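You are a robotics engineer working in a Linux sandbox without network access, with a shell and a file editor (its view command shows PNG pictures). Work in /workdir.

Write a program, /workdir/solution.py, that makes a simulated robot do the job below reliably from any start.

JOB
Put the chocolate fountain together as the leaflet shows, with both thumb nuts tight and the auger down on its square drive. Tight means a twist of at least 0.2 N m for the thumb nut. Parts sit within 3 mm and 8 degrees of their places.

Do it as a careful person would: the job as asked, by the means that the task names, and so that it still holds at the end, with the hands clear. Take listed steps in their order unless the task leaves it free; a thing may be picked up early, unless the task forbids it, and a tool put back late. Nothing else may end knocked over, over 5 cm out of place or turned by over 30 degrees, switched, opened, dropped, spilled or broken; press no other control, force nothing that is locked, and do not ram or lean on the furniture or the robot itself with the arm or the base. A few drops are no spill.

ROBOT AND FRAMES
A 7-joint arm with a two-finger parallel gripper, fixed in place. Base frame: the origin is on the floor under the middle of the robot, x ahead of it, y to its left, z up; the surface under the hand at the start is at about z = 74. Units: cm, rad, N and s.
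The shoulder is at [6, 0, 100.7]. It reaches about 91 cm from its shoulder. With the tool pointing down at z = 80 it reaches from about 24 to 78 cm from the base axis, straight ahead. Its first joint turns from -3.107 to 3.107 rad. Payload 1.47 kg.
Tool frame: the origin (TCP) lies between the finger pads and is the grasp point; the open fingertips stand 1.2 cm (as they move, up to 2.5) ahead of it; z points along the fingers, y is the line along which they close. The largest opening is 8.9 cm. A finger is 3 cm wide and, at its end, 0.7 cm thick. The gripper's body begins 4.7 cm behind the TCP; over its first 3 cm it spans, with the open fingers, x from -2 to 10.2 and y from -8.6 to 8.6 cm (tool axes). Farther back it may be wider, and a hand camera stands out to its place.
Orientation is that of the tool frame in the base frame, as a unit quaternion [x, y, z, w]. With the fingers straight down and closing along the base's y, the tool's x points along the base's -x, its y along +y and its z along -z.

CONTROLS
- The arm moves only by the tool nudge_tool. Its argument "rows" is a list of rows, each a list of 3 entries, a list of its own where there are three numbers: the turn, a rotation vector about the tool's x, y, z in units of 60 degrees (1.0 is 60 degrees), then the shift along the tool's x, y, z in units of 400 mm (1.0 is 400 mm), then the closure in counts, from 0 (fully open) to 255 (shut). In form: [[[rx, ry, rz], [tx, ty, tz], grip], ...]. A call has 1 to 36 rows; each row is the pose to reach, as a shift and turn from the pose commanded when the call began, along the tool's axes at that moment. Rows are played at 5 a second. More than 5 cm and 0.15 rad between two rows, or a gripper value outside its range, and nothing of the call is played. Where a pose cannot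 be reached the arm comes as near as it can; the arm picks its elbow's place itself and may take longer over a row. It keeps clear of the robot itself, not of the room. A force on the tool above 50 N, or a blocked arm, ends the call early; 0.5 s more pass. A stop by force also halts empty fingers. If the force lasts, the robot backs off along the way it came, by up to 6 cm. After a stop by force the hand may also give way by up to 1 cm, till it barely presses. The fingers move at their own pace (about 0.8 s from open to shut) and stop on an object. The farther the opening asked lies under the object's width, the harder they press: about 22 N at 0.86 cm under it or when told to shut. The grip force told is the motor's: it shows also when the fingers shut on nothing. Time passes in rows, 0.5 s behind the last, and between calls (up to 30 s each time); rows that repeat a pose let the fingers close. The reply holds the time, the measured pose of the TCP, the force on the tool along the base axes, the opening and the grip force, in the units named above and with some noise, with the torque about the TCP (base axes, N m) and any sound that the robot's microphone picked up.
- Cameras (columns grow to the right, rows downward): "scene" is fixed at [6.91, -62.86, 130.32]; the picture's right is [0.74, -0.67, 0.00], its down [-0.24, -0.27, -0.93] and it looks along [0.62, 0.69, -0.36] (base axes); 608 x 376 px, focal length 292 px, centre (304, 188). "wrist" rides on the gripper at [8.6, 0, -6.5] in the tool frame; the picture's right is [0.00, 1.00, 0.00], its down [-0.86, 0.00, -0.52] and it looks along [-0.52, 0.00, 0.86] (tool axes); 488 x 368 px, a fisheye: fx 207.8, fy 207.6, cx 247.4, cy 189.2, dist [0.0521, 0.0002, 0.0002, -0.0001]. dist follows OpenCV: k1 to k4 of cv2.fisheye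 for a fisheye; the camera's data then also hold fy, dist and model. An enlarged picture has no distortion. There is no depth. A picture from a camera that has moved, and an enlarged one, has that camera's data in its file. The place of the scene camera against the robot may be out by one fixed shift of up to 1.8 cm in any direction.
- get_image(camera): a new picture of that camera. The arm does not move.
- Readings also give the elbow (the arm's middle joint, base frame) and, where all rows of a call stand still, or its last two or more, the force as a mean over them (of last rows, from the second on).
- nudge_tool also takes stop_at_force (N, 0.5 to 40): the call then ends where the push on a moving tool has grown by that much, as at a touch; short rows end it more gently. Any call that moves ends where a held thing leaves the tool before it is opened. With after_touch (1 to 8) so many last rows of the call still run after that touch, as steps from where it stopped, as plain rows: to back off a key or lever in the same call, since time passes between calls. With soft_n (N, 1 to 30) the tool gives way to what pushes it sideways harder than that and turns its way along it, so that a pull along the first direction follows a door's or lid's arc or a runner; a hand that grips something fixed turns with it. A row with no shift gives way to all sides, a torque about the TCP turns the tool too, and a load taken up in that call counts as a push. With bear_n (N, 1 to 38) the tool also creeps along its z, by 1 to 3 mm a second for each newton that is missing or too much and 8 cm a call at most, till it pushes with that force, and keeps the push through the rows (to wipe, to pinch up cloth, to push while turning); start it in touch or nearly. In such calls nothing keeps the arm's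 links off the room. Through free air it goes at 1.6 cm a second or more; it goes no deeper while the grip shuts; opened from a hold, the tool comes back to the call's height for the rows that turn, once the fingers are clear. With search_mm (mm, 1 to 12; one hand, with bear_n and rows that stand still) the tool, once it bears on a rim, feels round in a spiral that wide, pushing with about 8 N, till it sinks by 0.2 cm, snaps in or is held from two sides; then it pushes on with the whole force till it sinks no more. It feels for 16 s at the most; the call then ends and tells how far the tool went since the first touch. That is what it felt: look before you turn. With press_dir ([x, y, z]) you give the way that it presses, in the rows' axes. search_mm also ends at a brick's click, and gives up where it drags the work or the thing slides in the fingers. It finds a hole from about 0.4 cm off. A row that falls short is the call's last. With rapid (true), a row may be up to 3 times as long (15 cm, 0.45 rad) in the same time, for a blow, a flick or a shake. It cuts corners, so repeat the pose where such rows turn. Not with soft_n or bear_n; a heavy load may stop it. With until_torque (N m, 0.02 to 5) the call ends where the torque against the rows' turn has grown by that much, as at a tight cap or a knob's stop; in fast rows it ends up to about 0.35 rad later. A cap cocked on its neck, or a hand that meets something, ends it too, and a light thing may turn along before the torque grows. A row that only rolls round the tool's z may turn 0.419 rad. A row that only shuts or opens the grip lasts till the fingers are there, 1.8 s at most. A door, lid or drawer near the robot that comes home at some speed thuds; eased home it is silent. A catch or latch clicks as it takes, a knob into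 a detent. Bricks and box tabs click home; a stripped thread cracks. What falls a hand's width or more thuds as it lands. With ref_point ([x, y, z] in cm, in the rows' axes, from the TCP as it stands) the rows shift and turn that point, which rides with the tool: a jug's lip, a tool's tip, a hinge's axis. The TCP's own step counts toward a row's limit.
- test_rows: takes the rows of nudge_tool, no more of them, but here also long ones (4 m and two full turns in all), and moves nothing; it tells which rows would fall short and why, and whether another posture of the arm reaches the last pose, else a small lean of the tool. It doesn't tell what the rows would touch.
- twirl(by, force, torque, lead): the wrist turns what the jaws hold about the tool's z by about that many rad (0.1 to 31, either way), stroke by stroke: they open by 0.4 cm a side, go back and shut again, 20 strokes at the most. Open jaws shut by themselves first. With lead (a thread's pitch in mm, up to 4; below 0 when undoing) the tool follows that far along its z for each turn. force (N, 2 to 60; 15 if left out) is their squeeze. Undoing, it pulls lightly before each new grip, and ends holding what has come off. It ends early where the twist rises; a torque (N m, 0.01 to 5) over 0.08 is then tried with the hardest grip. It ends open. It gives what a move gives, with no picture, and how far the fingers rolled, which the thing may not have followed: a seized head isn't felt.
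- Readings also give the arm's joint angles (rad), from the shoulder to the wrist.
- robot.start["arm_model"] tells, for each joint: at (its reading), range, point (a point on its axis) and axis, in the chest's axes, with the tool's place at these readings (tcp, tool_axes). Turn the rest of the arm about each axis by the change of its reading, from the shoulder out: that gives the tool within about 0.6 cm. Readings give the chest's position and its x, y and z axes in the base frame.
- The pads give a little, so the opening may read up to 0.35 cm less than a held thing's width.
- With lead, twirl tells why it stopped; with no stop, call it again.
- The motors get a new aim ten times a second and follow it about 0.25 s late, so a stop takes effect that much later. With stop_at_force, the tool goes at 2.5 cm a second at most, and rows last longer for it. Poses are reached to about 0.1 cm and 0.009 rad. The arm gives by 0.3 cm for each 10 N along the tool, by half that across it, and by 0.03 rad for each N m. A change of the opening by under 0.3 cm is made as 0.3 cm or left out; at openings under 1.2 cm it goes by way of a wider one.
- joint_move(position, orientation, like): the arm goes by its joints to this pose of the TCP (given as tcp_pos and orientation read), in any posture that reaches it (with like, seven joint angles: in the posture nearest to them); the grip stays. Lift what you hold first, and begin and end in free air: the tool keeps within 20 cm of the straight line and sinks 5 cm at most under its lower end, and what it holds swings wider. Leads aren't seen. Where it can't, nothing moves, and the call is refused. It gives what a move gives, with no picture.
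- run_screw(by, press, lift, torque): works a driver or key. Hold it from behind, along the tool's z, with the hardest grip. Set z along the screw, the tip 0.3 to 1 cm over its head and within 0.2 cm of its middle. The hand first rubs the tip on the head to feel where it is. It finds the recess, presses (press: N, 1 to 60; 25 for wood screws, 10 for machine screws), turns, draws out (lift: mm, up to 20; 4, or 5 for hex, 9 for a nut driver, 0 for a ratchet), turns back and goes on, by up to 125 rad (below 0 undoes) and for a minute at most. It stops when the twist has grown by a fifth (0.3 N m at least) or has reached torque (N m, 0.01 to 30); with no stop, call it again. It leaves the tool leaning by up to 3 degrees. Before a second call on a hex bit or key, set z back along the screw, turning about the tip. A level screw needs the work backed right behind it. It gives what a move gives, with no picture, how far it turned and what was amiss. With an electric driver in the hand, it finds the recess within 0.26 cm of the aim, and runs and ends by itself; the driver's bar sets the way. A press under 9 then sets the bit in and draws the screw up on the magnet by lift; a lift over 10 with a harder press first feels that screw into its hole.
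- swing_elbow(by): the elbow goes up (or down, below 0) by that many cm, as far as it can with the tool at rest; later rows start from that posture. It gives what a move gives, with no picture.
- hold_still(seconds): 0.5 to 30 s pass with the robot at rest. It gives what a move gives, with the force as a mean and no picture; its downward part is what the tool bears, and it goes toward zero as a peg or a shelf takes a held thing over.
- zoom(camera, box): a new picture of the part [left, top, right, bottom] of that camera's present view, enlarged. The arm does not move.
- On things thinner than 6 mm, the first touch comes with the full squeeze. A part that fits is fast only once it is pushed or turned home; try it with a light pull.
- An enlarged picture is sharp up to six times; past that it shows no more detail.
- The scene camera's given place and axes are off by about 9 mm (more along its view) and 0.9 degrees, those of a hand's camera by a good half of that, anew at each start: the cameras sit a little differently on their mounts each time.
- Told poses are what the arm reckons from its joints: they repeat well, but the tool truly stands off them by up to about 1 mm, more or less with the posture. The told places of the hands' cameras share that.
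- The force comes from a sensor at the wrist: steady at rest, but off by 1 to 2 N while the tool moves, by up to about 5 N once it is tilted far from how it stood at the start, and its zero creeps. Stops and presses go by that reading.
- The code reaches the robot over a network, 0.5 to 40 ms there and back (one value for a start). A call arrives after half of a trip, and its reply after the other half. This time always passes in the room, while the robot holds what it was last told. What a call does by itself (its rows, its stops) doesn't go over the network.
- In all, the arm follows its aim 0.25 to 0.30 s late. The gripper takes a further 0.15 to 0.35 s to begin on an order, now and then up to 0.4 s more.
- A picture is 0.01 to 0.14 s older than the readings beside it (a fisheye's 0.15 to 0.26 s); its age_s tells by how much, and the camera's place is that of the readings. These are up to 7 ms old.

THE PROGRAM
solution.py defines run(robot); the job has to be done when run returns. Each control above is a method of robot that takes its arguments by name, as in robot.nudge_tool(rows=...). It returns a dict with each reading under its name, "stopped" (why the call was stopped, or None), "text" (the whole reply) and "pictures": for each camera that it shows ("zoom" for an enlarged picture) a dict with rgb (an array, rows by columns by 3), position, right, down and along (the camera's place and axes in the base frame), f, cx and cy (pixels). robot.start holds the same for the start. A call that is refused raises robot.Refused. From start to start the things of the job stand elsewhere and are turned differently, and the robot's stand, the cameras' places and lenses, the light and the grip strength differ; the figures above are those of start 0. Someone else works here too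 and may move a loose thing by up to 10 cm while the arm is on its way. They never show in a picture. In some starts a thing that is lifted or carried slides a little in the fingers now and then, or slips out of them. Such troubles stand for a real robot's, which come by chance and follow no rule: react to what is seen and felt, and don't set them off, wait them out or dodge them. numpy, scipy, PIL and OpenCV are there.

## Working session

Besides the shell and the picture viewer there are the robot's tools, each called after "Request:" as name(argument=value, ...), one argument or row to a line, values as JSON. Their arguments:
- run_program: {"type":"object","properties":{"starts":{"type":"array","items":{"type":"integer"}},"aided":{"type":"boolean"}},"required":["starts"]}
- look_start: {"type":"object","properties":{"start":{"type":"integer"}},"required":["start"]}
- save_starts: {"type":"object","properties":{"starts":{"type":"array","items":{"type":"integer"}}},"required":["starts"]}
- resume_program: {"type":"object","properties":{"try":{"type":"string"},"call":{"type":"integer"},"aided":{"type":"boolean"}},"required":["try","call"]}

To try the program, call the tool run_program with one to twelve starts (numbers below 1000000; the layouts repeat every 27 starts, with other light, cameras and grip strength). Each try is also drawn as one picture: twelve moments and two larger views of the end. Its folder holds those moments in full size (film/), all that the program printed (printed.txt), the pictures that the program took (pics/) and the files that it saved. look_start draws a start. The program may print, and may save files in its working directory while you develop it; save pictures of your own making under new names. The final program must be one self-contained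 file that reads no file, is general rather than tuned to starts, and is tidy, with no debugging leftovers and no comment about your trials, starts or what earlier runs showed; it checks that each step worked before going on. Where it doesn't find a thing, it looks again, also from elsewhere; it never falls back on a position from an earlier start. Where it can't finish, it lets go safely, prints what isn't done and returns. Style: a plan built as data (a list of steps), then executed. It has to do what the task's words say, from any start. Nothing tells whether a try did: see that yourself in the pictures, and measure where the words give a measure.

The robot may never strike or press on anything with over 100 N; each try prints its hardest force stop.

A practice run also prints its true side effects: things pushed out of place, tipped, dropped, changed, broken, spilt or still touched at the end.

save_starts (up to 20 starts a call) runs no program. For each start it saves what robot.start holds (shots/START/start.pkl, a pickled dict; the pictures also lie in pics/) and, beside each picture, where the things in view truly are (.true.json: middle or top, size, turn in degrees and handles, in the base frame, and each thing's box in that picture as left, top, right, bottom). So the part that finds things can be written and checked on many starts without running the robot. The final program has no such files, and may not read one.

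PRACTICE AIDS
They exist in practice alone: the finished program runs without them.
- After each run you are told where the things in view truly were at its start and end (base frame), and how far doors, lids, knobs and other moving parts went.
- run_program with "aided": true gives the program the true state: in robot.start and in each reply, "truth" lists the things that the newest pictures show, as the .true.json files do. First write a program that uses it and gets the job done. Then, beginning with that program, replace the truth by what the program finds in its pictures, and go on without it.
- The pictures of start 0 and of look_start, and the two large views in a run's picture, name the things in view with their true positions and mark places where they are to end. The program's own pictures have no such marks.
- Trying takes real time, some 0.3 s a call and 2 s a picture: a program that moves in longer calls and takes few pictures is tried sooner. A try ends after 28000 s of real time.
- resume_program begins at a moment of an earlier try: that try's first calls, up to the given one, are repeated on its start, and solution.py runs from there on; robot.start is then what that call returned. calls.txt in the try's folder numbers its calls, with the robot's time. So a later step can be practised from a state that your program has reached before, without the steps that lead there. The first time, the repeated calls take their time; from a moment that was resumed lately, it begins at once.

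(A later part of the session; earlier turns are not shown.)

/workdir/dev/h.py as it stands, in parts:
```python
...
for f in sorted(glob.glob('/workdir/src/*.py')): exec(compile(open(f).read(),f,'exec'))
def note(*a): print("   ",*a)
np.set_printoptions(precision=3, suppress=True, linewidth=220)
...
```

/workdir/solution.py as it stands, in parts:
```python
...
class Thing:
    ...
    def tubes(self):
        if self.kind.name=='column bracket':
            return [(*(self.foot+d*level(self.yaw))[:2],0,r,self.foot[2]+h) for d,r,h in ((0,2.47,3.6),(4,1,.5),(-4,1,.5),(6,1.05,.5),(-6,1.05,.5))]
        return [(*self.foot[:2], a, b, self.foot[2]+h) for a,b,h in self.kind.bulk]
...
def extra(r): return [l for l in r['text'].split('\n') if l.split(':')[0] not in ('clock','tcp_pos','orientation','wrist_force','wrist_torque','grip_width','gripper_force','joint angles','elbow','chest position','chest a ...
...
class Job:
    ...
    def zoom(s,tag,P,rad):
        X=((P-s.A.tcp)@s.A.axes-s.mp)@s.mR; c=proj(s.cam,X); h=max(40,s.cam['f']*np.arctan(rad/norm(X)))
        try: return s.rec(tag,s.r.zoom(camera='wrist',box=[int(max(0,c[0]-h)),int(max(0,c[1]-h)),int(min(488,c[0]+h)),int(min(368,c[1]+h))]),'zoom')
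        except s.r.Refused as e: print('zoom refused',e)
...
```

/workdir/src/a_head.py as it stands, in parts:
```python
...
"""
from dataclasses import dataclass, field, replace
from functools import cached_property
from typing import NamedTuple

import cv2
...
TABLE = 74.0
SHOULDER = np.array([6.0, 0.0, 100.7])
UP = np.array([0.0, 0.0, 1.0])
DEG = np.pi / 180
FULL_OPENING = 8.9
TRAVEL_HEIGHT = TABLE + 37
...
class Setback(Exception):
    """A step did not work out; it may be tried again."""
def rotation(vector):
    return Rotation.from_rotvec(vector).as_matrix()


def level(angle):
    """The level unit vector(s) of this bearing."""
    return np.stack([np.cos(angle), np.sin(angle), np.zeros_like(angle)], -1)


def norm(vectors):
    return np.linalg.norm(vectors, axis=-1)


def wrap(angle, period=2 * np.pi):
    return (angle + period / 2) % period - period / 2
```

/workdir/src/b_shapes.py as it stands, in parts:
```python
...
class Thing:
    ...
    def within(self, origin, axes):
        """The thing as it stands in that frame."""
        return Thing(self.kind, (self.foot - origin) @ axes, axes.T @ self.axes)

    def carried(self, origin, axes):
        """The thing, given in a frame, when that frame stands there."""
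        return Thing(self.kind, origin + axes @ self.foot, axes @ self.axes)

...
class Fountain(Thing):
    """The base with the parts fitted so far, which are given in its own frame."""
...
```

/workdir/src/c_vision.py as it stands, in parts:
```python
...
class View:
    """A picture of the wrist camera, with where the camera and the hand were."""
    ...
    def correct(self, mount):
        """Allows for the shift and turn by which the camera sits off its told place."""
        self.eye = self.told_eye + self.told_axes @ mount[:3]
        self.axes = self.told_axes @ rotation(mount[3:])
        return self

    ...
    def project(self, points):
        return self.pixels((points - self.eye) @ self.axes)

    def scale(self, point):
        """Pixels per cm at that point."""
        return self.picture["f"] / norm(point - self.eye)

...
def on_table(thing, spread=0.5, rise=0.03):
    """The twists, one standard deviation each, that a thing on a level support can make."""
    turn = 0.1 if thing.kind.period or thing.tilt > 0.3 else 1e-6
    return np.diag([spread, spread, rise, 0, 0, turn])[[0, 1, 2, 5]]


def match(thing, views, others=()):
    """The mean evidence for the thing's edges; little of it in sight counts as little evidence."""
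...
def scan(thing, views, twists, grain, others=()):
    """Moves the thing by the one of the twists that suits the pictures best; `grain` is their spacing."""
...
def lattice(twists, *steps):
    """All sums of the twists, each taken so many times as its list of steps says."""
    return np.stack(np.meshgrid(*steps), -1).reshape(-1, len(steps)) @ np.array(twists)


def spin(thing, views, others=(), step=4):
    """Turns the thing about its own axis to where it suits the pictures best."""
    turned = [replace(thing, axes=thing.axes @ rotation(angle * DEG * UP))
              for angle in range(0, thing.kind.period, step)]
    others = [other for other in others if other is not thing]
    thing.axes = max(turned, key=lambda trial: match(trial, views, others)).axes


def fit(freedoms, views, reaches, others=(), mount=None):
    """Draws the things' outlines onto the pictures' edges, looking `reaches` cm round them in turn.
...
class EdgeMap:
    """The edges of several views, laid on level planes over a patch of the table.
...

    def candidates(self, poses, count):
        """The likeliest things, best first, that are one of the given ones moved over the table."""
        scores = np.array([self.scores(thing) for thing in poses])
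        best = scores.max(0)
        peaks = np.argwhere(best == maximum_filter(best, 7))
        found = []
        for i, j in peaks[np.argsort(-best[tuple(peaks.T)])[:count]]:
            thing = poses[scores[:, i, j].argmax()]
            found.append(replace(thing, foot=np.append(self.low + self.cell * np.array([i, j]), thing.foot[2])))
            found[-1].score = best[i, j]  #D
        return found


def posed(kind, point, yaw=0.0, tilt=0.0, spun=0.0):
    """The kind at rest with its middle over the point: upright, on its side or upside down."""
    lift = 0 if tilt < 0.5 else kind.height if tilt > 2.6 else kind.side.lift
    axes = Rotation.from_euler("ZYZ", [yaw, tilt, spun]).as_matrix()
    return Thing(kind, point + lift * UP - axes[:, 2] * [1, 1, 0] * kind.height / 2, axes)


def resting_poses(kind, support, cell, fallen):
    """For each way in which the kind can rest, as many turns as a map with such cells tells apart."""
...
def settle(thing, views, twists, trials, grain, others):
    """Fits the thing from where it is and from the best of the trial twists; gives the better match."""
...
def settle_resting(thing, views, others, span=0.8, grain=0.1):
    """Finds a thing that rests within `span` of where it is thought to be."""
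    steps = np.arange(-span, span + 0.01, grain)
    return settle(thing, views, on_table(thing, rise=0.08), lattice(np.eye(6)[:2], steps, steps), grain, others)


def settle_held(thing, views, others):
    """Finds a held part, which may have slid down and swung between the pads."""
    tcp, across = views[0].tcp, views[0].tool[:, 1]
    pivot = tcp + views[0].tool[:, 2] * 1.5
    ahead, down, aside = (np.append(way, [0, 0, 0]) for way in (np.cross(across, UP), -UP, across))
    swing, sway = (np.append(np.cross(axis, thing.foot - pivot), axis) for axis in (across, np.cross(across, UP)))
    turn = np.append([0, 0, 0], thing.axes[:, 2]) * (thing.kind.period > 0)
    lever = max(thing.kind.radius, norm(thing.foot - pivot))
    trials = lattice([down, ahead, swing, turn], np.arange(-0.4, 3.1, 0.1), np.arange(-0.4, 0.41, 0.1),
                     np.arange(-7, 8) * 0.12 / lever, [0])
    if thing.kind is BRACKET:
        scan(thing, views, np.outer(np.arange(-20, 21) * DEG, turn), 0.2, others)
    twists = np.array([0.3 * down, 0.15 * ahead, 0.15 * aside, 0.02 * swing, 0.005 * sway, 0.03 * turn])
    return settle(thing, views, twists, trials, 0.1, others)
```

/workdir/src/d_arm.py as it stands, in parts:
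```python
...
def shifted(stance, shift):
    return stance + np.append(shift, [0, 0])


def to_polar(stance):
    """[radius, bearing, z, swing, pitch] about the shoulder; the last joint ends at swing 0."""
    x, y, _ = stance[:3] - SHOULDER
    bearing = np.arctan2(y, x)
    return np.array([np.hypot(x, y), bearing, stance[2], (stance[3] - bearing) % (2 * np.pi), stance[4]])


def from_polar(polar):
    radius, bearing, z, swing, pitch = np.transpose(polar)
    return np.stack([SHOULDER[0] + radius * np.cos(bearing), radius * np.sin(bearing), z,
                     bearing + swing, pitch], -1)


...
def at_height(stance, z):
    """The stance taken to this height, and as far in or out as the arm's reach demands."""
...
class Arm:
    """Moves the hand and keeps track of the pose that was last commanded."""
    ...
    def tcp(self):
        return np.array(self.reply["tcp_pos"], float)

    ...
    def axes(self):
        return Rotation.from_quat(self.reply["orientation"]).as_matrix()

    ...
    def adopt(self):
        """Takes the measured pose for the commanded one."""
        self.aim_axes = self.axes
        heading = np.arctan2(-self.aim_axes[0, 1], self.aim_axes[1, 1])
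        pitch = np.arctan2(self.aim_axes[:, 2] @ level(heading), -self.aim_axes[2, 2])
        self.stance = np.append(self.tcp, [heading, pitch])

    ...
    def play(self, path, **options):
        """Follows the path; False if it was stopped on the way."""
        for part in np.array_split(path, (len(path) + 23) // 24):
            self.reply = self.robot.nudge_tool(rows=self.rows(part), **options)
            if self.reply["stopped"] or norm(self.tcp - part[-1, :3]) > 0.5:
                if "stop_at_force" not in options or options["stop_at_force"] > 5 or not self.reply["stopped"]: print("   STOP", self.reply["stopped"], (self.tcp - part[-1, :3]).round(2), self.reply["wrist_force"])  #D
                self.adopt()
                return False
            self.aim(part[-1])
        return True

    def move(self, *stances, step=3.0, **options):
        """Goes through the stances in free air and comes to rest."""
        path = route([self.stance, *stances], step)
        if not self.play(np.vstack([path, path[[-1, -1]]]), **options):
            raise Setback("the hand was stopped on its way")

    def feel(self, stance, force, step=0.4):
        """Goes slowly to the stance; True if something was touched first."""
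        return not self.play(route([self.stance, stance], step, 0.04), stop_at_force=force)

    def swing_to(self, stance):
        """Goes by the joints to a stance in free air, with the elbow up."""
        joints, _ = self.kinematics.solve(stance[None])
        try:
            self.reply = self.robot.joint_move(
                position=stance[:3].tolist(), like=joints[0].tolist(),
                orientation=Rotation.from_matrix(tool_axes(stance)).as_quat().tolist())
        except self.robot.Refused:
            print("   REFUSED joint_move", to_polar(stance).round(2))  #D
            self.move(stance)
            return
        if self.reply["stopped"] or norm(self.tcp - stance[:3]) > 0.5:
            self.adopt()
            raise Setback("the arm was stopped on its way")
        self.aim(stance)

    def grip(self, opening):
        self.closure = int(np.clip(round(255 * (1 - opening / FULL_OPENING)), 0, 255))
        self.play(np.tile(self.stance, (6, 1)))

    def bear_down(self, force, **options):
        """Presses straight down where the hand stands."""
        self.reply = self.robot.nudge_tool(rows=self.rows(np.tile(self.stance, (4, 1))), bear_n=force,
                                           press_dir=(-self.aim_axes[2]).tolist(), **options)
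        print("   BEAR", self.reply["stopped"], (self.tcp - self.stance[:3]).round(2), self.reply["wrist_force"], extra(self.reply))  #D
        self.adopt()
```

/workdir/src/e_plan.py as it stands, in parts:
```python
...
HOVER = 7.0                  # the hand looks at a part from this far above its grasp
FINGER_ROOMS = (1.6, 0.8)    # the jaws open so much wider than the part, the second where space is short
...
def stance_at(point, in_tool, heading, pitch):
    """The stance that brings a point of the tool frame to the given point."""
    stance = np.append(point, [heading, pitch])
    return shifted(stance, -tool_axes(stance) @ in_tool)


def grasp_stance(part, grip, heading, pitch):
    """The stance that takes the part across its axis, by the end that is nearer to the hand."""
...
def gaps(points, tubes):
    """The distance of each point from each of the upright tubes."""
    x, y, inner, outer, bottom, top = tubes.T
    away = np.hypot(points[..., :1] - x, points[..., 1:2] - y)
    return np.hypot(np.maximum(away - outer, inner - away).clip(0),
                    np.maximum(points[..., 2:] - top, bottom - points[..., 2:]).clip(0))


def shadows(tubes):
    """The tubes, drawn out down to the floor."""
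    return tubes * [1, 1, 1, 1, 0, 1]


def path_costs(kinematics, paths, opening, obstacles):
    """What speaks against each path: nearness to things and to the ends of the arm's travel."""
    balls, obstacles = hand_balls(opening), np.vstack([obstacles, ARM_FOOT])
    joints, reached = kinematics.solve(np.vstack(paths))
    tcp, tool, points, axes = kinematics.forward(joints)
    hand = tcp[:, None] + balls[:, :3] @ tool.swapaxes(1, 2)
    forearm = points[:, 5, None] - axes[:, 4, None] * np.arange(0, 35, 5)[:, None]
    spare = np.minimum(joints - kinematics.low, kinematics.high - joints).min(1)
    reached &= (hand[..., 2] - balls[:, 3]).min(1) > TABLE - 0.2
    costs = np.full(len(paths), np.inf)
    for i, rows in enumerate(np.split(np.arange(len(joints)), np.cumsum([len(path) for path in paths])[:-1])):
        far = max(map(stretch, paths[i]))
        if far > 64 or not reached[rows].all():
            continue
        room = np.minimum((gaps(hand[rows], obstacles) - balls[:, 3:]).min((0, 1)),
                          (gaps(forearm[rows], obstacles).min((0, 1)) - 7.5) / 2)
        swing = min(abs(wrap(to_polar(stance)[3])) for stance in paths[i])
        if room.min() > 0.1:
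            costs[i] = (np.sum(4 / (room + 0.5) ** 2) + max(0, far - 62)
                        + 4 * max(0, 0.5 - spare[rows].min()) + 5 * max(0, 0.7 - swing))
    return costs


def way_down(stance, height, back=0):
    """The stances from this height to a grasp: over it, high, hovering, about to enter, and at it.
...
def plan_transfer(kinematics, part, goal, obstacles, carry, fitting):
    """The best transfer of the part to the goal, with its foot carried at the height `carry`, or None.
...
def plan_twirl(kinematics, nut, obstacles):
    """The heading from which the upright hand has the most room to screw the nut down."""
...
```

```bash
cd /workdir && python - <<'EOF'
def sub(f,a,b):
    s=open(f).read(); assert s.count(a)==1,(f,a,s.count(a)); open(f,'w').write(s.replace(a,b))
sub('src/a_head.py','''from dataclasses import dataclass, field, replace
from functools import cached_property
from typing import NamedTuple
''','''from collections import Counter
from contextlib import suppress
from dataclasses import dataclass, field, replace
from functools import cached_property
from itertools import islice
from typing import Callable, NamedTuple
''')
sub('src/c_vision.py','''    def candidates(self, poses, count):
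        """The likeliest things, best first, that are one of the given ones moved over the table."""
        scores = np.array([self.scores(thing) for thing in poses])
        best = scores.max(0)
        peaks = np.argwhere(best == maximum_filter(best, 7))
        found = []
        for i, j in peaks[np.argsort(-best[tuple(peaks.T)])[:count]]:
            thing = poses[scores[:, i, j].argmax()]
            found.append(replace(thing, foot=np.append(self.low + self.cell * np.array([i, j]), thing.foot[2])))
            found[-1].score = best[i, j]  #D
        return found
''','''    def candidates(self, poses):
        """The likeliest things, best first, that are one of the given ones moved over the table."""
        best, which = np.full(self.shape, -1.0), np.zeros(self.shape, int)
        for index, scores in enumerate(map(self.scores, poses)):
            which[scores > best] = index
            best = np.maximum(best, scores)
        peaks = np.argwhere(best == maximum_filter(best, 7))
        for i, j in peaks[np.argsort(-best[tuple(peaks.T)])]:
            thing = poses[which[i, j]]
            yield replace(thing, foot=np.append(self.low + self.cell * np.array([i, j]), thing.foot[2]))
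''')
sub('src/c_vision.py','''def settle_held(thing''','''def settle_guide(thing, views, others):
    """Finds a member of the fountain, which may lean a little in its seat."""
    steps = np.arange(-0.5, 0.51, 0.1)
    twists = np.diag([0.1, 0.1, 0.1, 0.01, 0.01, 0.05] if thing.kind is not BASE else [0.1, 0.1, 0.1, 0, 0, 0.02])
    return settle(thing, views, twists, lattice(np.eye(6)[:2], steps, steps), 0.1, others)


def settle_held(thing''')
sub('src/d_arm.py','''                if "stop_at_force" not in options or options["stop_at_force"] > 5 or not self.reply["stopped"]: print("   STOP", self.reply["stopped"], (self.tcp - part[-1, :3]).round(2), self.reply["wrist_force"])  #D
                self.adopt()
                return False
''','''                if "stop_at_force" not in options or options["stop_at_force"] > 5 or not self.reply["stopped"]: note("STOP", self.reply["stopped"], (self.tcp - part[-1, :3]).round(2), self.reply["wrist_force"], self.tcp)  #D
                self.adopt()
                if "left the tool" in str(self.reply["stopped"]):
                    raise Setback("it slipped out of the fingers")
                return False
''')
sub('src/d_arm.py','print("   REFUSED joint_move"','note("REFUSED joint_move"')
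sub('src/d_arm.py','''        print("   BEAR", self.reply["stopped"], (self.tcp - self.stance[:3]).round(2), self.reply["wrist_force"], extra(self.reply))  #D
        self.adopt()
''','''        note("BEAR", options, str(self.reply["stopped"])[17:60], (self.tcp - self.stance[:3]).round(2), self.reply["wrist_force"])  #D
        self.adopt()

    def twirl(self, torque, lead):
        """Screws down what stands between the fingers for a while; True once it takes the torque."""
        self.reply = self.robot.twirl(by=31, force=15, torque=torque, lead=lead)
        note("twirl", str(self.reply["stopped"])[:70], self.tcp - self.stance[:3])  #D
        self.adopt()
        if self.reply["stopped"] and "torque asked for" not in self.reply["stopped"]:
            raise Setback(self.reply["stopped"])
        return bool(self.reply["stopped"])
''')
sub('src/e_plan.py','''        far = max(map(stretch, paths[i]))
        if far > 64 or not reached[rows].all():''','''        far, swing = max(map(stretch, paths[i])), min(abs(wrap(to_polar(stance)[3])) for stance in paths[i])
        if far > 64 or swing < 0.25 or not reached[rows].all():''')
sub('src/e_plan.py','''        swing = min(abs(wrap(to_polar(stance)[3])) for stance in paths[i])
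        if room''','''        if room''')
sub('dev/h.py','def note(*a): print("   ",*a)','NOTES=[]\ndef note(*a): NOTES.append(a)')
EOF
cat > src/f_scene.py <<'EOF'
# ---------------------------------------------------------------- the things on the table

SEEN = 0.3           # the match from which a thing counts as being there
BOWL_FLOOR = 7.4
WORKSPACE = (10, -75), (105, 75)
INVENTORY = [LEAFLET, LARGE_TIER, MEDIUM_TIER, SMALL_TIER, BRACKET, HOLDER, AUGER, COLUMN, TROPHY, CROWN,
             SPACER, SPACER, NUT, NUT]


def lookouts(*places):
    """Stances high over the table, from their radius and their bearing, swing and pitch in degrees."""
    return from_polar([(radius, bearing * DEG, TRAVEL_HEIGHT - 2, swing * DEG, pitch * DEG)
                       for radius, bearing, swing, pitch in places])


FIRST_ROUND = lookouts((42, -35, 60, 15), (60, -30, 150, -20), (63, -2, 180, -25), (63, 22, 180, -25),
                       (58, 45, 220, -15), (40, 48, 280, -10), (40, 12, 315, 20), (32, -10, 315, -15))
SECOND_ROUND = lookouts((32, 25, 200, 0), (50, 62, 250, 15), (56, 30, 130, -20), (50, 8, 50, 20),
                        (62, -16, 230, -20), (52, -48, 120, 0))


def closeups(thing):
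    """What to enlarge of a thing, as points and a margin: the whole and, of a large one, the foot."""
    whole = [thing.foot, thing.at(thing.kind.height)], thing.kind.radius + 1.5
    return [whole, ([thing.at(1.2)], 4.5)] if thing.kind.size > 4 else [whole]


def nearest(views, thing):
    return sorted(views, key=lambda view: norm(view.eye - thing.middle))[:6]


class Scene:
    """Where the things are, kept up to date with the wrist camera."""

    def __init__(self, robot, arm):
        self.robot, self.arm = robot, arm
        self.mount = np.zeros(6)
        self.fountain = Fountain(BASE, np.zeros(3), np.eye(3), [])
        self.loose = []
        self.spots = None    # points among the things as they first stood, and so on the table

    @property
    def things(self):
        return [self.fountain, *self.loose]

    def obstacles(self, *left_out):
        return np.vstack([thing.tubes() for thing in self.things if thing not in left_out])

    def view(self, reply, camera):
        record(self, reply, camera)  #D
        return View(reply["pictures"][camera], self.arm.tcp, self.arm.axes, self.arm.opening).correct(self.mount)

    def look(self, *targets):
        """A whole picture, and an enlarged one of each target that is in sight."""
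        whole = self.view(self.robot.get_image(camera="wrist"), "wrist")
        views = [whole]
        for points, margin in targets:
            points = np.array(points)
            pixels, half = whole.project(points), np.maximum(40, margin * whole.scale(points))[:, None]
            box = np.clip([(pixels - half).min(0), (pixels + half).max(0)], 0, whole.size).astype(int)
            if (box[1] - box[0]).min() > 40:
                with suppress(self.robot.Refused):
                    views.append(self.view(self.robot.zoom(camera="wrist", box=box.ravel().tolist()), "zoom"))
        if len(views) <= len(targets): note("NOZOOM", len(views) - 1, len(targets))  #D
        return views

    def tour(self, stances, *targets):
        self.arm.swing_to(stances[0])
        views = []
        for stance in stances:
            self.arm.move(stance)
            views += self.look(*targets)
        return views

    def survey(self, expected):
        """Looks the table over and finds whatever is not where it was thought to be.

        `expected` are things, in the fountain's frame, that may have got there.
        """
        first, fountain = self.spots is None, self.fountain
        self.arm.grip(FULL_OPENING)
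        tag("survey")  #D
        views = self.find_fountain()
        wholes = [view for view in views if view.fisheye]
        self.loose = [thing for thing in self.loose
                      if settle_resting(thing, nearest(wholes, thing), self.things) > SEEN]
        if not any(thing.kind is LEAFLET for thing in self.loose):
            self.search(LEAFLET, {TABLE: EdgeMap(wholes, *WORKSPACE, 0.6)}, [], False)
        screens = [thing for thing in self.things if thing.kind in (BASE, LEAFLET)]
        maps = {TABLE: EdgeMap(wholes, *WORKSPACE, 0.2, screens)}
        for closely in (False, True) if first else (True,):
            if closely:
                maps[TABLE + BOWL_FLOOR] = EdgeMap(views, fountain.foot[:2] - 9, fountain.foot[:2] + 9, 0.2, screens)
            missing = Counter(INVENTORY) - Counter(thing.kind for thing in self.loose + fountain.fitted)
            for kind in missing.elements():
                hints = [thing.carried(fountain.foot, fountain.axes) for thing in expected]
                hints += [Thing(AUGER, holder.at(0.6), holder.axes @ rotation(turn * DEG * UP))
                          for holder in self.loose if holder.kind is HOLDER for turn in range(0, 360, 90)]
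                if kind is not LEAFLET:
                    self.search(kind, maps, [hint for hint in hints if hint.kind is kind], closely)
        if first:
            marks = [fountain] + [thing for thing in self.loose if not thing.kind.period and thing.kind.height < 4]
            fit({thing: on_table(thing) for thing in marks}, views, np.geomspace(0.6, 0.2, 10), [fountain], self.mount)
            self.spots = self.spots_among_things()
        note("SURVEY", self.mount * [1, 1, 1, 100, 100, 100], len(self.loose), "base", error(fountain))  #D

    def find_fountain(self):
        """Takes the survey's pictures and finds the fountain in them."""
        fountain = self.fountain
        views = self.tour(FIRST_ROUND)
        fountain.foot = next(EdgeMap(views, *WORKSPACE, 0.7).candidates([posed(BASE, TABLE * UP)])).foot
        fit({fountain: on_table(fountain, 2)[:3]}, views, np.geomspace(3, 0.4, 24),
            mount=self.mount if self.spots is None else None)
        views += self.tour(SECOND_ROUND, ([fountain.at(8)], 8))
        enlarged = [view for view in views if not view.fisheye]
        spin(fountain, enlarged)
        self.track_fountain(enlarged)
        return views

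    def track_fountain(self, views, *held):
        fountain, others = self.fountain, [*self.loose, *held]
        settle_resting(fountain, views, others)
        scan(fountain, views, np.outer(np.arange(-12, 13) * DEG, np.eye(6)[5]), 0.1, others)
        if settle_resting(fountain, views, others, span=0.2) < SEEN:
            note("fountain match", match(fountain, views, others))  #D
            raise Setback("the fountain is not where it was thought to be")

    def has_room(self, thing):
        return gaps(thing.middle, self.obstacles()).min() > 0.7

    def search(self, kind, maps, hints, closely):
        """Finds a thing among the hints and on the maps, which are given by the height of their ground.

        Searched for `closely` it may also have fallen over, and the likeliest places are examined.
        """
        found = list(hints)
        for ground, edges in maps.items():
            for poses in resting_poses(kind, ground, edges.cell, closely):
                found += islice(filter(self.has_room, edges.candidates(poses)), 3)
        views, rated = maps[TABLE].views, []
        found.sort(key=lambda thing: -match(thing, nearest(views, thing), self.things))
        if closely: note("cands", kind.name, [(t.middle.round().tolist(), round(t.tilt / DEG), round(float(match(t, nearest(views, t), self.things)), 2)) for t in found[:5]])  #D
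        if not closely:
            rated.append((settle_resting(found[0], nearest(views, found[0]), self.things), found[0]))
        while closely and found and len(rated) < 3:
            place = found[0].middle
            rated.append(self.examine(found[0]))
            found = [thing for thing in found[1:] if norm(thing.middle - place) > 3]
        score, best = max(rated, key=lambda rating: rating[0])
        note("found", kind.name, score, round(best.tilt / DEG), error(best))  #D
        if score > SEEN:
            self.loose.append(best)

    def examine(self, thing):
        """Looks at a place from four sides; gives the match and the pose of what suits it best."""
        kind, middle, margin = thing.kind, thing.middle, thing.kind.size + 3
        radius, bearing, *_ = to_polar(np.append(middle, [0, 0]))
        stances = [at_height(from_polar([radius + out, bearing + aside / radius, 0, np.pi, 0]), TRAVEL_HEIGHT - 3)
                   for out, aside in ((-18, -10), (4, -10), (4, 10), (-18, 10))]
        tag("examine", kind)  #D
        views = [view for view in self.tour(stances, ([middle], margin)) if not view.fisheye]
        edges = EdgeMap(views, middle[:2] - margin, middle[:2] + margin, 0.15, self.things)
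        ground = TABLE + BOWL_FLOOR * (norm((middle - self.fountain.foot)[:2]) < 8.5)
        trials = [thing]
        for poses in resting_poses(kind, ground, edges.cell, True):
            trials += islice(filter(self.has_room, edges.candidates(poses)), 2)
        rated = [(settle_resting(trial, views, self.things), trial) for trial in trials]
        note("examined", middle, [(round(t.tilt / DEG), round(float(s), 2)) for s, t in rated])  #D
        return max(rated, key=lambda rating: rating[0])

    def confirm(self, thing):
        """Looks at a thing from where the hand is and corrects its place, or forgets it if it is not there."""
        views = self.look(*closeups(thing))
        if thing.kind is AUGER:
            spin(thing, views, self.things, 90 if thing.tilt < 0.5 else 10)
        score = settle_resting(thing, views, self.things)
        note(TAG[0], score, error(thing))  #D
        if score < SEEN:
            self.loose.remove(thing)
            raise Setback("it is not where it was thought to be")
        if norm((thing.foot - self.fountain.foot)[:2]) < 8.5:
            self.track_fountain(views)

    def spots_among_things(self):
        hull = cv2.convexHull(np.float32([thing.foot[:2] for thing in self.things]))
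        grid = lattice(np.eye(3)[:2], *(np.arange(low, high, 4) for low, high in zip(*WORKSPACE))) + TABLE * UP
        return grid[[cv2.pointPolygonTest(hull, (x, y), True) > 1 for x, y, _ in grid]]

    def free_spots(self, part):
        """The spots where the part is best set down: roomy and within easy reach."""
        room = gaps(self.spots, shadows(self.obstacles(part))).min(1) - part.kind.radius
        order = np.argsort(0.2 * abs(norm((self.spots - SHOULDER)[:, :2]) - 47) - room.clip(max=9))
        return self.spots[order[room[order] > 2][:8]]


EOF
cat > src/g_job.py <<'EOF'
# ---------------------------------------------------------------- the job

ATTEMPTS = 6
SEATED = 0.3         # a part that stops within this of its seat's height is down
NUT_TRAVEL = 0.6     # from resting on the thread to tight
NUT_TORQUE = 0.3     # N m
NUT_LEAD = 1.0       # mm


class Guide(NamedTuple):
    """The member of the fountain that a part is threaded onto."""
    kind: Kind
    tip: float       # its height over the base's foot
    gap: float       # the part is lined up so far above it


class Step(NamedTuple):
    action: Callable
    kind: Kind
    guide: Guide
    height: float    # of the seat over the base's foot
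    x: float = 0.0   # along the line of the studs


class Job:
    """The skills that the plan calls on; each raises Setback if its check fails."""

    def __init__(self, robot):
        self.troubles = (Setback, robot.Refused)
        self.arm = Arm(robot)
        self.scene = Scene(robot, self.arm)
        self.transfer = None    # the one under way
        self.hold = None        # its part, in the tool frame
        self.trail = []         # the stances by which that part came
        self.exit = []          # stances that lead the hand up into free air

    def perform(self, step):
        """Does the step, with a fresh look over the table after each setback; False if it cannot."""
        expected = [posed(step.kind, np.array([step.x, 0, height]), yaw * DEG)
                    for height in np.arange(step.height - NUT_TRAVEL * (step.kind is NUT), step.guide.tip, 0.3)
                    for yaw in range(0, step.kind.period or 1, 90)]
        for attempt in range(ATTEMPTS):
            try:
                self.withdraw()
                if attempt or not self.scene.loose:
                    self.scene.survey(expected)
                step.action(self, step)
                return True
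            except self.troubles as trouble:
                print(f"{step.kind.name}: {trouble}")
                note("SETBACK", step.kind.name, trouble, self.arm.reply["clock"])  #D
        return False

    def put_on(self, step):
        self.count_as_fitted(self.bring(step), step.height, step.x)

    def screw_on(self, step):
        nut = self.bring(step)
        self.tighten(nut, step.height - NUT_TRAVEL)
        self.count_as_fitted(nut, step.height - NUT_TRAVEL, step.x)

    def count_as_fitted(self, part, height, x):
        fountain = self.scene.fountain
        note("FITTED", part.kind.name, part.foot - fountain.at(height, x))  #D
        if abs(part.foot - fountain.at(height, x)).max() > 0.5:
            raise Setback("it is not down on its seat")
        self.scene.loose.remove(part)
        fountain.fitted.append(posed(part.kind, np.array([x, 0, height]), part.yaw - fountain.yaw))

    def bring(self, step):
        """Moves a part, at once or by way of free spots, until it is seen on the step's seat."""
        fountain = self.scene.fountain
        for _ in range(5):
            goal = Thing(step.kind, fountain.at(step.height, step.x), fountain.axes)
            parts = sorted((thing for thing in self.scene.loose if thing.kind is step.kind),
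                           key=lambda thing: norm(thing.foot - goal.foot))
            if not parts:
                raise Setback("it is nowhere to be seen")
            if norm(parts[0].foot - goal.foot) < 0.9 and parts[0].tilt < 0.5:
                return parts[0]
            part, transfer, goal, fitting = self.choose(parts, goal, TABLE + step.guide.tip + step.guide.gap)
            self.take(part, transfer)
            self.carry()
            if fitting:
                self.insert(step)
            else:
                self.set_down()
            self.release(goal.foot[2])
        raise Setback("it could not be brought to its seat")

    def choose(self, parts, goal, lined_up):
        """The first of the parts that can be moved, its transfer, where that ends, and whether that is the goal."""
        scene, kinematics = self.scene, self.arm.kinematics
        for part in parts:
            obstacles = scene.obstacles(part)
            clear = 4 + scene.obstacles(part, *(thing for thing in scene.loose if thing.kind is LEAFLET))[:, 5].max()
            transfer = plan_transfer(kinematics, part, goal, obstacles, max(clear, lined_up), True)
            if transfer:
                return part, transfer, goal, True
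            for spot in scene.free_spots(part):
                stop = posed(part.kind, spot)
                transfer = plan_transfer(kinematics, part, stop, obstacles, clear, False)
                if transfer and plan_transfer(kinematics, stop, goal, obstacles, max(clear, lined_up), True):
                    return part, transfer, stop, False
        raise Setback("there is no way to take it")

    def approach(self, way, opening):
        """Comes down the way as far as the hovering stance."""
        self.withdraw()
        self.arm.swing_to(at_height(way[2], TRAVEL_HEIGHT))
        self.arm.grip(opening)
        self.exit = list(way[:0:-1])
        self.arm.move(way[1], way[2], stop_at_force=10)

    def take(self, part, transfer):
        arm, way = self.arm, transfer.way
        self.approach(way, transfer.opening)
        before = replace(part)
        tag("hover", part.kind)  #D
        self.scene.confirm(part)
        self.scene.loose.remove(part)
        part.foot = np.append(part.foot[:2], before.foot[2])
        lengthwise = 2 if 0.5 < part.tilt < 2.6 else 0
        turn = wrap(np.arctan2(*part.axes[1::-1, lengthwise]) - np.arctan2(*before.axes[1::-1, lengthwise]), np.pi / 2)
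        way[2:, :3] = part.middle + (way[2:, :3] - before.middle) @ rotation(-turn * UP)
        way[2:, 3] += turn
        if any(arm.feel(stance, 4) for stance in way[2:]):
            note("TOUCH", arm.tcp - way[-1, :3])  #D
            if norm(arm.tcp - way[-1, :3]) > 0.3:
                raise Setback("the hand met something on its way down")
            arm.move(shifted(arm.stance, 0.4 * UP))
        self.transfer, self.trail = transfer, [arm.stance]
        if not self.grips():
            raise Setback("the fingers did not close on it")
        self.hold = part.within(arm.tcp, arm.axes)
        self.hold.foot[1] = 0

    def grips(self):
        """Shuts the fingers; True if they stop at the width of the part."""
        self.arm.grip(0)
        note("width", self.arm.opening - self.transfer.width)  #D
        return -0.5 < self.arm.opening - self.transfer.width < 0.4

    def carry(self):
        way, over = self.transfer.way, self.transfer.over
        for stance, step in zip([*way[-2::-1], at_height(over, over[2]), over], (0.75, 2, 3, 3, 2.5, 2.5)):
            if not np.allclose(stance[:3], self.arm.stance[:3]):
                self.arm.move(stance, step=step)
                self.trail.append(stance)
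                hook(self)  #D
        self.exit = [over]

    def measure(self, step):
        """Looks at the held part and its guide; gives the stances that take it to the tip and to the seat."""
        arm, scene, fountain = self.arm, self.scene, self.scene.fountain
        part = self.hold.carried(arm.tcp, arm.axes)
        tag("measure", part.kind)  #D
        views = scene.look(*closeups(part), ([fountain.at(step.guide.tip - 0.5, step.x)], 7.5 if part.kind.keys else 3))
        scene.track_fountain(views, part)
        members = fountain.members()
        guide = next(member for member in members if member.kind is step.guide.kind)
        floor = guide.foot[2] - fountain.foot[2]
        seen = settle_held(part, views, members)
        gseen = settle_guide(guide, views, [*members, part])
        note(TAG[0], seen, gseen, match(fountain, views, [part]), "moved", part.foot - self.hold.carried(arm.tcp, arm.axes).foot, "tilt", part.tilt / DEG, "err", error(part), "guide", error(guide, step.guide.tip - floor, step.x))  #D
        if seen < 0.7 * SEEN:
            raise Setback("it is not seen between the fingers")
        self.hold = part.within(arm.tcp, arm.axes)
        heading, pitch = arm.stance[3], np.arctan(self.hold.axes[0, 2] / self.hold.axes[2, 2])
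        if part.kind.keys:
            heading += wrap(guide.yaw - self.hold.carried(arm.tcp, arm.aim_axes).yaw, 2 * np.pi / part.kind.keys)
        return [stance_at(guide.at(height - floor, step.x), self.hold.foot, heading, pitch)
                for height in (step.guide.tip, step.height)]

    def insert(self, step):
        """Lines the part up over its guide and lowers it onto its seat."""
        arm = self.arm
        for _ in range(3):
            for _ in range(3):
                tip, seat = self.measure(step)
                ready = shifted(tip, step.guide.gap * UP)
                if (abs(ready - arm.stance) < [0.5, 0.5, 1, 0.03, 0.03]).all():
                    break
                arm.move(ready, stop_at_force=6)
            if self.lower(step, tip, seat):
                return
            arm.move(shifted(arm.stance, (ready[2] - arm.stance[2]) * UP), stop_at_force=15)
        raise Setback("it does not go down onto its seat")

    def lower(self, step, tip, seat):
        """True if the part gets down. Where it stops short it is looked at, pushed, and then felt into place."""
        arm = self.arm
        for stance, force, pace in ((shifted(tip, 0.7 * UP), 4, 0.4), (shifted(tip, -UP), 3, 0.2),
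                                    (shifted(seat, -0.5 * UP), 4, 0.4)):
            if arm.feel(stance, force, pace):
                break
        note("left", step.kind.name, arm.tcp[2] - seat[2])  #D
        if arm.tcp[2] - seat[2] > SEATED:
            _, seat = self.measure(step)
        for force, search in ((8, {}), (5, {"search_mm": 4})):
            if arm.tcp[2] - seat[2] > SEATED:
                note("BLOCKED", arm.tcp - seat[:3])  #D
                arm.bear_down(force, **search)
                if arm.tcp[2] - seat[2] > SEATED:
                    arm.feel(shifted(arm.stance, (seat[2] - 0.5 - arm.stance[2]) * UP), 4)
        return arm.tcp[2] - seat[2] <= SEATED

    def set_down(self):
        place = self.transfer.place
        self.arm.move(shifted(place, 5 * UP), stop_at_force=10)
        self.arm.feel(shifted(place, -UP), 3, 0.25)
        note("set down", self.arm.tcp - place[:3])  #D

    def release(self, ground):
        """Lets go of the part where it rests, draws back and checks that it stays."""
        arm = self.arm
        held = self.hold.carried(arm.tcp, arm.axes)
        arm.grip(self.transfer.opening)
        back = -3 * np.sin(arm.stance[4]) * level(arm.stance[3])
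        self.exit = [shifted(arm.stance, back + (self.transfer.over[2] - arm.stance[2]) * UP)]
        self.transfer = None
        arm.move(shifted(arm.stance, back + HOVER * UP), step=1.5)
        if held.tilt < 0.5:
            part = posed(held.kind, np.append(held.foot[:2], ground), held.yaw)
            self.scene.loose.append(part)
            tag("done", part.kind)  #D
            self.scene.confirm(part)
        else:
            self.withdraw()
            self.scene.survey([])

    def tighten(self, nut, height):
        """Screws the nut down to that height, until it takes the torque."""
        arm, scene, opening = self.arm, self.scene, NUT.grip.width + FINGER_ROOMS[0]
        nearly_down = TABLE + height + 0.2
        target = posed(NUT, np.append(nut.foot[:2], nearly_down))
        heading = plan_twirl(arm.kinematics, target, scene.obstacles(nut))
        self.approach(way_down(grasp_stance(target, NUT.grip, heading, 0), TRAVEL_HEIGHT), opening)
        tag("loose", NUT)  #D
        scene.confirm(nut)
        grasp = grasp_stance(posed(NUT, np.append(nut.foot[:2], nearly_down)), NUT.grip, heading, 0)
        tight = False
        for _ in range(6):
            if arm.feel(grasp, 4):
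                raise Setback("the hand met something on its way down")
            try:
                tight = arm.twirl(NUT_TORQUE, NUT_LEAD)
            finally:
                arm.grip(opening)
            if tight:
                break
        arm.move(shifted(arm.stance, HOVER * UP), step=1.5)
        if not tight:
            raise Setback("it does not get tight")
        nut.foot = np.append(nut.foot[:2], scene.fountain.at(height)[2])
        tag("tight", NUT)  #D
        scene.confirm(nut)

    def withdraw(self):
        """Puts a held part back where it came from and takes the hand up into free air."""
        arm = self.arm
        if self.transfer:
            with suppress(*self.troubles):
                if len(self.trail) > 1 and self.grips():
                    arm.move(*self.trail[:0:-1], stop_at_force=15)
                    self.exit = list(self.transfer.way[:0:-1])
                    arm.feel(self.trail[0], 4)
            arm.grip(max(self.transfer.opening, arm.opening + 1))
            self.transfer = None
        path = [arm.stance] + [stance for stance in self.exit if stance[2] > arm.stance[2] + 0.5]
        if path[-1][2] < TRAVEL_HEIGHT:
            path.append(at_height(path[-1], TRAVEL_HEIGHT))
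        if len(path) > 1:
            arm.move(*path[1:])
        self.exit = []


STUD = Guide(BASE, tip=9.1, gap=2.1)
DRIVE = Guide(BASE, tip=8.6, gap=3.1)
AUGER_TOP = Guide(AUGER, tip=27.2, gap=4.0)
COLUMN_TOP = Guide(COLUMN, tip=26.0, gap=8.2)

PLAN = [
    Step(Job.put_on, BRACKET, STUD, height=7.4),
    Step(Job.screw_on, NUT, STUD, height=8.5, x=6),
    Step(Job.screw_on, NUT, STUD, height=8.5, x=-6),
    Step(Job.put_on, AUGER, DRIVE, height=7.4),
    Step(Job.put_on, COLUMN, AUGER_TOP, height=9.0),
    Step(Job.put_on, LARGE_TIER, COLUMN_TOP, height=12.6),
    Step(Job.put_on, SPACER, COLUMN_TOP, height=15.4),
    Step(Job.put_on, MEDIUM_TIER, COLUMN_TOP, height=17.2),
    Step(Job.put_on, SPACER, COLUMN_TOP, height=20.0),
    Step(Job.put_on, SMALL_TIER, COLUMN_TOP, height=21.8),
    Step(Job.put_on, CROWN, COLUMN_TOP, height=24.8),
]


def run(robot):
    job = Job(robot)
    remaining = list(PLAN)
    while remaining and job.perform(remaining[0]):
        remaining.pop(0)
    with suppress(*job.troubles):
        job.withdraw()
    print("Not fitted: " + ", ".join(step.kind.name for step in remaining) if remaining else "The fountain is assembled.")
EOF
cat > dev/dbg.py <<'EOF'

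import pickle, traceback, time
np.set_printoptions(precision=2, suppress=True, linewidth=200)
NOTES, LOG, TAG, TRUTH = [], [], [""], []
NAMES={'fountain base':BASE,'column bracket':BRACKET,'thumb nut':NUT,'white auger':AUGER,'steel column':COLUMN,'large tier':LARGE_TIER,'medium tier':MEDIUM_TIER,'small tier':SMALL_TIER,'black spacer':SPACER,'steel crown':CROWN,'silver trophy':TROPHY,'auger holder':HOLDER,'fountain leaflet':LEAFLET}
def note(*a): NOTES.append(" ".join(f"{x:.2f}" if isinstance(x, (float, np.floating)) else str(x) for x in a))
def tag(s, kind=None): TAG[0] = s + (" " + kind.name if kind else ""); TRUTH.clear(); TAG.append(0)
def record(scene, r, key):
    pic = dict(r['pictures'][key]); pic['png'] = cv2.imencode('.png', pic.pop('rgb'))[1]
    if not LOG: note(list(r))
    if 'tcp_pos' in r and norm(r['tcp_pos'] - scene.arm.tcp) > .04: note("CREEP", r['tcp_pos'] - scene.arm.tcp)
    TRUTH.extend(r.get('truth') or [])
    LOG.append(dict(tag=TAG[0], n=len(TAG), pic=pic, tcp=scene.arm.reply['tcp_pos'], quat=scene.arm.reply['orientation'], w=scene.arm.opening, truth=r.get('truth'), mount=scene.mount.copy(),
        known=[(t.kind.name, t.foot.copy(), t.axes.copy()) for t in scene.things], fitted=[(t.kind.name, t.foot, t.axes) for t in scene.fountain.fitted], hold=JOB[0].hold and (JOB[0].hold.kind.name, JOB[0].hold.foot.copy(), JOB[0].hold.axes)))
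def error(thing, h=None, x=0):
    c = [t for t in TRUTH if NAMES.get(t['name']) is thing.kind]
    if not c or thing.kind is LEAFLET: return ""
    t = min(c, key=lambda t: norm(t['centre'] - thing.middle))
    yaw = wrap(thing.yaw - t['yaw'] * DEG, np.pi / 2) / DEG * (thing.kind.period > 0)
    d = thing.middle - t['centre']
    if h is not None: d = thing.at(h, x) - (np.append(t['centre'][:2], t['foot_top_z'][0] + h) + x * level(thing.yaw - yaw * DEG))
    elif thing.kind is BASE: d[2] = thing.foot[2] - 74
    return f"{d} y{yaw:.1f} t{t['tilt']}"
JOB = []
_init = Job.__init__
def init(self, robot): JOB.append(self); _init(self, robot)
Job.__init__ = init
def hook(job): pass
_run = run
def run(robot):
    t0 = time.process_time()
    try: _run(robot)
    except Exception: note(traceback.format_exc()); print(traceback.format_exc()[-300:])
    note("cpu", time.process_time() - t0)
    open('notes.txt', 'w').write("\n".join(NOTES) + "\n")
    for i in range(0, len(LOG), 40): pickle.dump(LOG[i:i+40], open(f'log{i//40:02d}.pkl', 'wb'))
EOF
cat > dev/build.sh <<'EOF'
#!/bin/sh
# build.sh dev [extra] | final
cd /workdir
if [ "$1" = final ]; then cat src/*.py | grep -v '#D$' > solution.py; else cat src/*.py dev/dbg.py $2 > solution.py; fi
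python -c "exec(open('/workdir/solution.py').read())" && wc -l solution.py
EOF
chmod +x dev/build.sh; dev/build.sh dev; df -h /workdir | tail -1; du -sh runs; python -m pyflakes solution.py 2>&1 | head
```

```text
1550 solution.py
/dev/vda        252G  2.3G   79G   3% /
900M	runs
python3.13: No module named pyflakes
```

Request:
run_program(
  starts=[2,3,10,12],
  aided=true,
)

```text
start 2: the program ran to its end; ended at 539 s after 208 calls; force stops 0; side effects: none; picture: runs/012_start2/film.png
truly, at the start (base frame, cm): fountain base middle [67.1, 1.7, 78.9], turned 88.0 degrees; column bracket middle [70.2, -23.8, 75.8], turned -85.0 degrees; white auger middle [79.3, -17.8, 84.5], turned -100.0 degrees; steel column middle [85.2, -8.3, 82.5], turned -46.0 degrees; large tier middle [71.2, 24.0, 75.4], turned -87.0 degrees; black spacer middle [59.4, -16.1, 74.9], turned -110.0 degrees; medium tier middle [55.1, 23.0, 75.4], turned -91.0 degrees; black spacer middle [50.5, -6.4, 74.9], turned -12.0 degrees; small tier middle [56.1, -26.4, 75.4], turned -77.0 degrees; steel crown middle [65.2, 35.7, 75.5], turned -86.0 degrees; thumb nut middle [46.7, 36.2, 75.0], turned -110.0 degrees; thumb nut middle [51.4, 1.7, 75.0], turned 67.0 degrees; silver trophy middle [59.6, -37.4, 78.4], turned -89.0 degrees
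truly, at the end (base frame, cm): fountain base middle [67.0, 1.7, 78.9], turned 89.0 degrees; column bracket middle [67.0, 1.6, 83.2], turned -91.0 degrees; steel column middle [85.2, -8.3, 82.5], turned -46.0 degrees; large tier middle [71.2, 24.0, 75.4], turned -87.0 degrees; medium tier middle [55.1, 23.0, 75.4], turned -91.0 degrees; black spacer middle [50.5, -6.4, 74.9], turned -12.0 degrees; small tier middle [56.1, -26.4, 75.4], turned -77.0 degrees; steel crown middle [65.2, 35.7, 75.5], turned -86.0 degrees; thumb nut middle [46.7, 36.2, 75.0], turned -110.0 degrees; thumb nut middle [67.2, 7.7, 83.2], turned -106.0 degrees; fountain leaflet middle [92.7, 18.5, 87.3], turned -87.0 degrees
bracket: the fingers did not close on it
thumb nut: the hand met something on its way down
thumb nut: the hand was stopped on its way
thumb nut: the hand was stopped on its way
thumb nut: the hand was stopped on its way
thumb nut: the hand was stopped on its way
thumb nut: the hand was stopped on its way
Not fitted: thumb nut, thumb nut, auger, column, large tier, spacer, medium tier, spacer, small tier, crown

start 3: the program ran to its end; ended at 1193 s after 401 calls; force stops 0; side effects: none; picture: runs/012_start3/film.png
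truly, at the start (base frame, cm): fountain base middle [64.2, -0.1, 78.9], turned -87.0 degrees; column bracket middle [70.8, -37.7, 75.8], turned 75.0 degrees; white auger middle [82.9, -15.0, 84.5], turned -89.0 degrees; steel column middle [63.9, -16.4, 82.5], turned 175.0 degrees; large tier middle [71.0, 21.3, 75.4], turned -91.0 degrees; black spacer middle [61.4, -31.4, 74.9], turned 11.0 degrees; medium tier middle [49.4, 23.5, 75.4], turned -177.0 degrees; black spacer middle [54.0, -16.2, 74.9], turned -88.0 degrees; small tier middle [51.0, -25.7, 75.4], turned -92.0 degrees; steel crown middle [60.5, 31.3, 75.5], turned -84.0 degrees; thumb nut middle [51.3, 36.7, 75.0], turned -4.0 degrees; thumb nut middle [76.5, 31.7, 75.0], turned 124.0 degrees; silver trophy middle [59.2, -40.2, 78.4], turned -91.0 degrees
truly, at the end (base frame, cm): fountain base middle [64.2, -0.1, 78.9], turned -87.0 degrees; column bracket middle [64.3, -0.1, 83.2], turned 93.0 degrees; white auger middle [64.2, 0.0, 91.3], turned -84.0 degrees; steel column middle [64.3, -0.1, 91.5], turned -175.0 degrees; large tier middle [64.3, -0.1, 88.0], turned -101.0 degrees; black spacer middle [64.3, -0.1, 94.9], turned 41.0 degrees; medium tier middle [64.3, -0.2, 92.6], turned 154.0 degrees; small tier middle [64.3, -0.1, 97.2], turned -66.0 degrees; steel crown middle [64.3, -0.2, 100.3], turned -114.0 degrees; thumb nut middle [64.6, -6.1, 82.9], turned -54.0 degrees; thumb nut middle [63.9, 5.9, 82.9], turned 14.0 degrees; fountain leaflet middle [94.3, 12.6, 87.3], turned -86.0 degrees
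The fountain is assembled.

start 10: the program ran to its end; ended at 1540 s after 555 calls; force stops 0; side effects: none; picture: runs/012_start10/film.png
truly, at the start (base frame, cm): fountain base middle [45.2, -1.9, 78.9], turned -96.0 degrees; column bracket middle [60.6, -29.5, 75.8], turned 168.0 degrees; white auger middle [57.7, -19.1, 84.5], turned -91.0 degrees; steel column middle [61.3, -10.7, 82.5], turned -162.0 degrees; large tier middle [55.3, 19.9, 75.4], turned -98.0 degrees; black spacer middle [46.7, -19.0, 74.9], turned -160.0 degrees; medium tier middle [38.7, 21.5, 75.4], turned -90.0 degrees; black spacer middle [64.3, -38.0, 74.9], turned 141.0 degrees; small tier middle [43.8, -30.9, 75.4], turned -84.0 degrees; steel crown middle [49.4, 33.1, 75.5], turned 179.0 degrees; thumb nut middle [58.2, 33.1, 75.0], turned -31.0 degrees; thumb nut middle [41.1, 32.8, 75.0], turned -91.0 degrees
truly, at the end (base frame, cm): fountain base middle [45.2, -1.9, 78.9], turned -96.0 degrees; column bracket middle [45.2, -1.9, 83.2], turned -96.0 degrees; white auger middle [45.2, -1.9, 91.3], turned -97.0 degrees; steel column middle [45.2, -1.9, 91.5], turned -145.0 degrees; large tier middle [45.2, -1.9, 88.0], turned -88.0 degrees; medium tier middle [45.2, -2.0, 92.6], turned -24.0 degrees; small tier middle [45.2, -1.8, 97.2], turned -33.0 degrees; steel crown middle [45.2, -1.9, 100.3], turned 139.0 degrees; thumb nut middle [44.5, -7.9, 82.9], turned -95.0 degrees; thumb nut middle [45.8, 4.1, 82.9], turned -119.0 degrees; auger holder middle [57.7, -19.1, 75.5], turned -91.0 degrees; fountain leaflet middle [78.9, 5.1, 87.3], turned -95.0 degrees
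medium tier: it is not seen between the fingers
The fountain is assembled.

start 12: the program ran to its end; ended at 1396 s after 495 calls; force stops 0; side effects: none; picture: runs/012_start12/film.png
truly, at the start (base frame, cm): fountain base middle [37.6, 22.6, 78.9], turned -84.0 degrees; column bracket middle [51.2, -10.3, 75.8], turned 53.0 degrees; white auger middle [55.3, 5.2, 84.5], turned -110.0 degrees; steel column middle [65.2, 4.1, 82.5], turned 46.0 degrees; large tier middle [52.0, 47.8, 75.4], turned -95.0 degrees; black spacer middle [53.9, 24.2, 74.9], turned -66.0 degrees; medium tier middle [23.7, 44.5, 75.4], turned -28.0 degrees; black spacer middle [43.7, 5.7, 74.9], turned 66.0 degrees; small tier middle [23.6, -3.4, 75.4], turned 159.0 degrees; steel crown middle [36.9, 56.5, 75.5], turned -160.0 degrees; thumb nut middle [37.9, 49.7, 75.0], turned 129.0 degrees; thumb nut middle [28.2, 56.9, 75.0], turned -73.0 degrees; auger holder middle [55.3, 5.2, 75.5], turned -110.0 degrees; silver trophy middle [37.9, -16.4, 78.4], turned -86.0 degrees
truly, at the end (base frame, cm): fountain base middle [37.5, 22.6, 78.9], turned -84.0 degrees; white auger middle [37.5, 22.6, 91.3], turned -88.0 degrees; steel column middle [37.6, 22.6, 91.5], turned 76.0 degrees; large tier middle [37.5, 22.6, 88.0], turned -126.0 degrees; medium tier middle [37.5, 22.7, 92.6], turned -59.0 degrees; small tier middle [37.6, 22.7, 97.2], turned -171.0 degrees; steel crown middle [37.6, 22.6, 100.3], turned 180.0 degrees; thumb nut middle [36.9, 28.6, 82.9], turned 104.0 degrees
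thumb nut: it slipped out of the fingers
The fountain is assembled.
```

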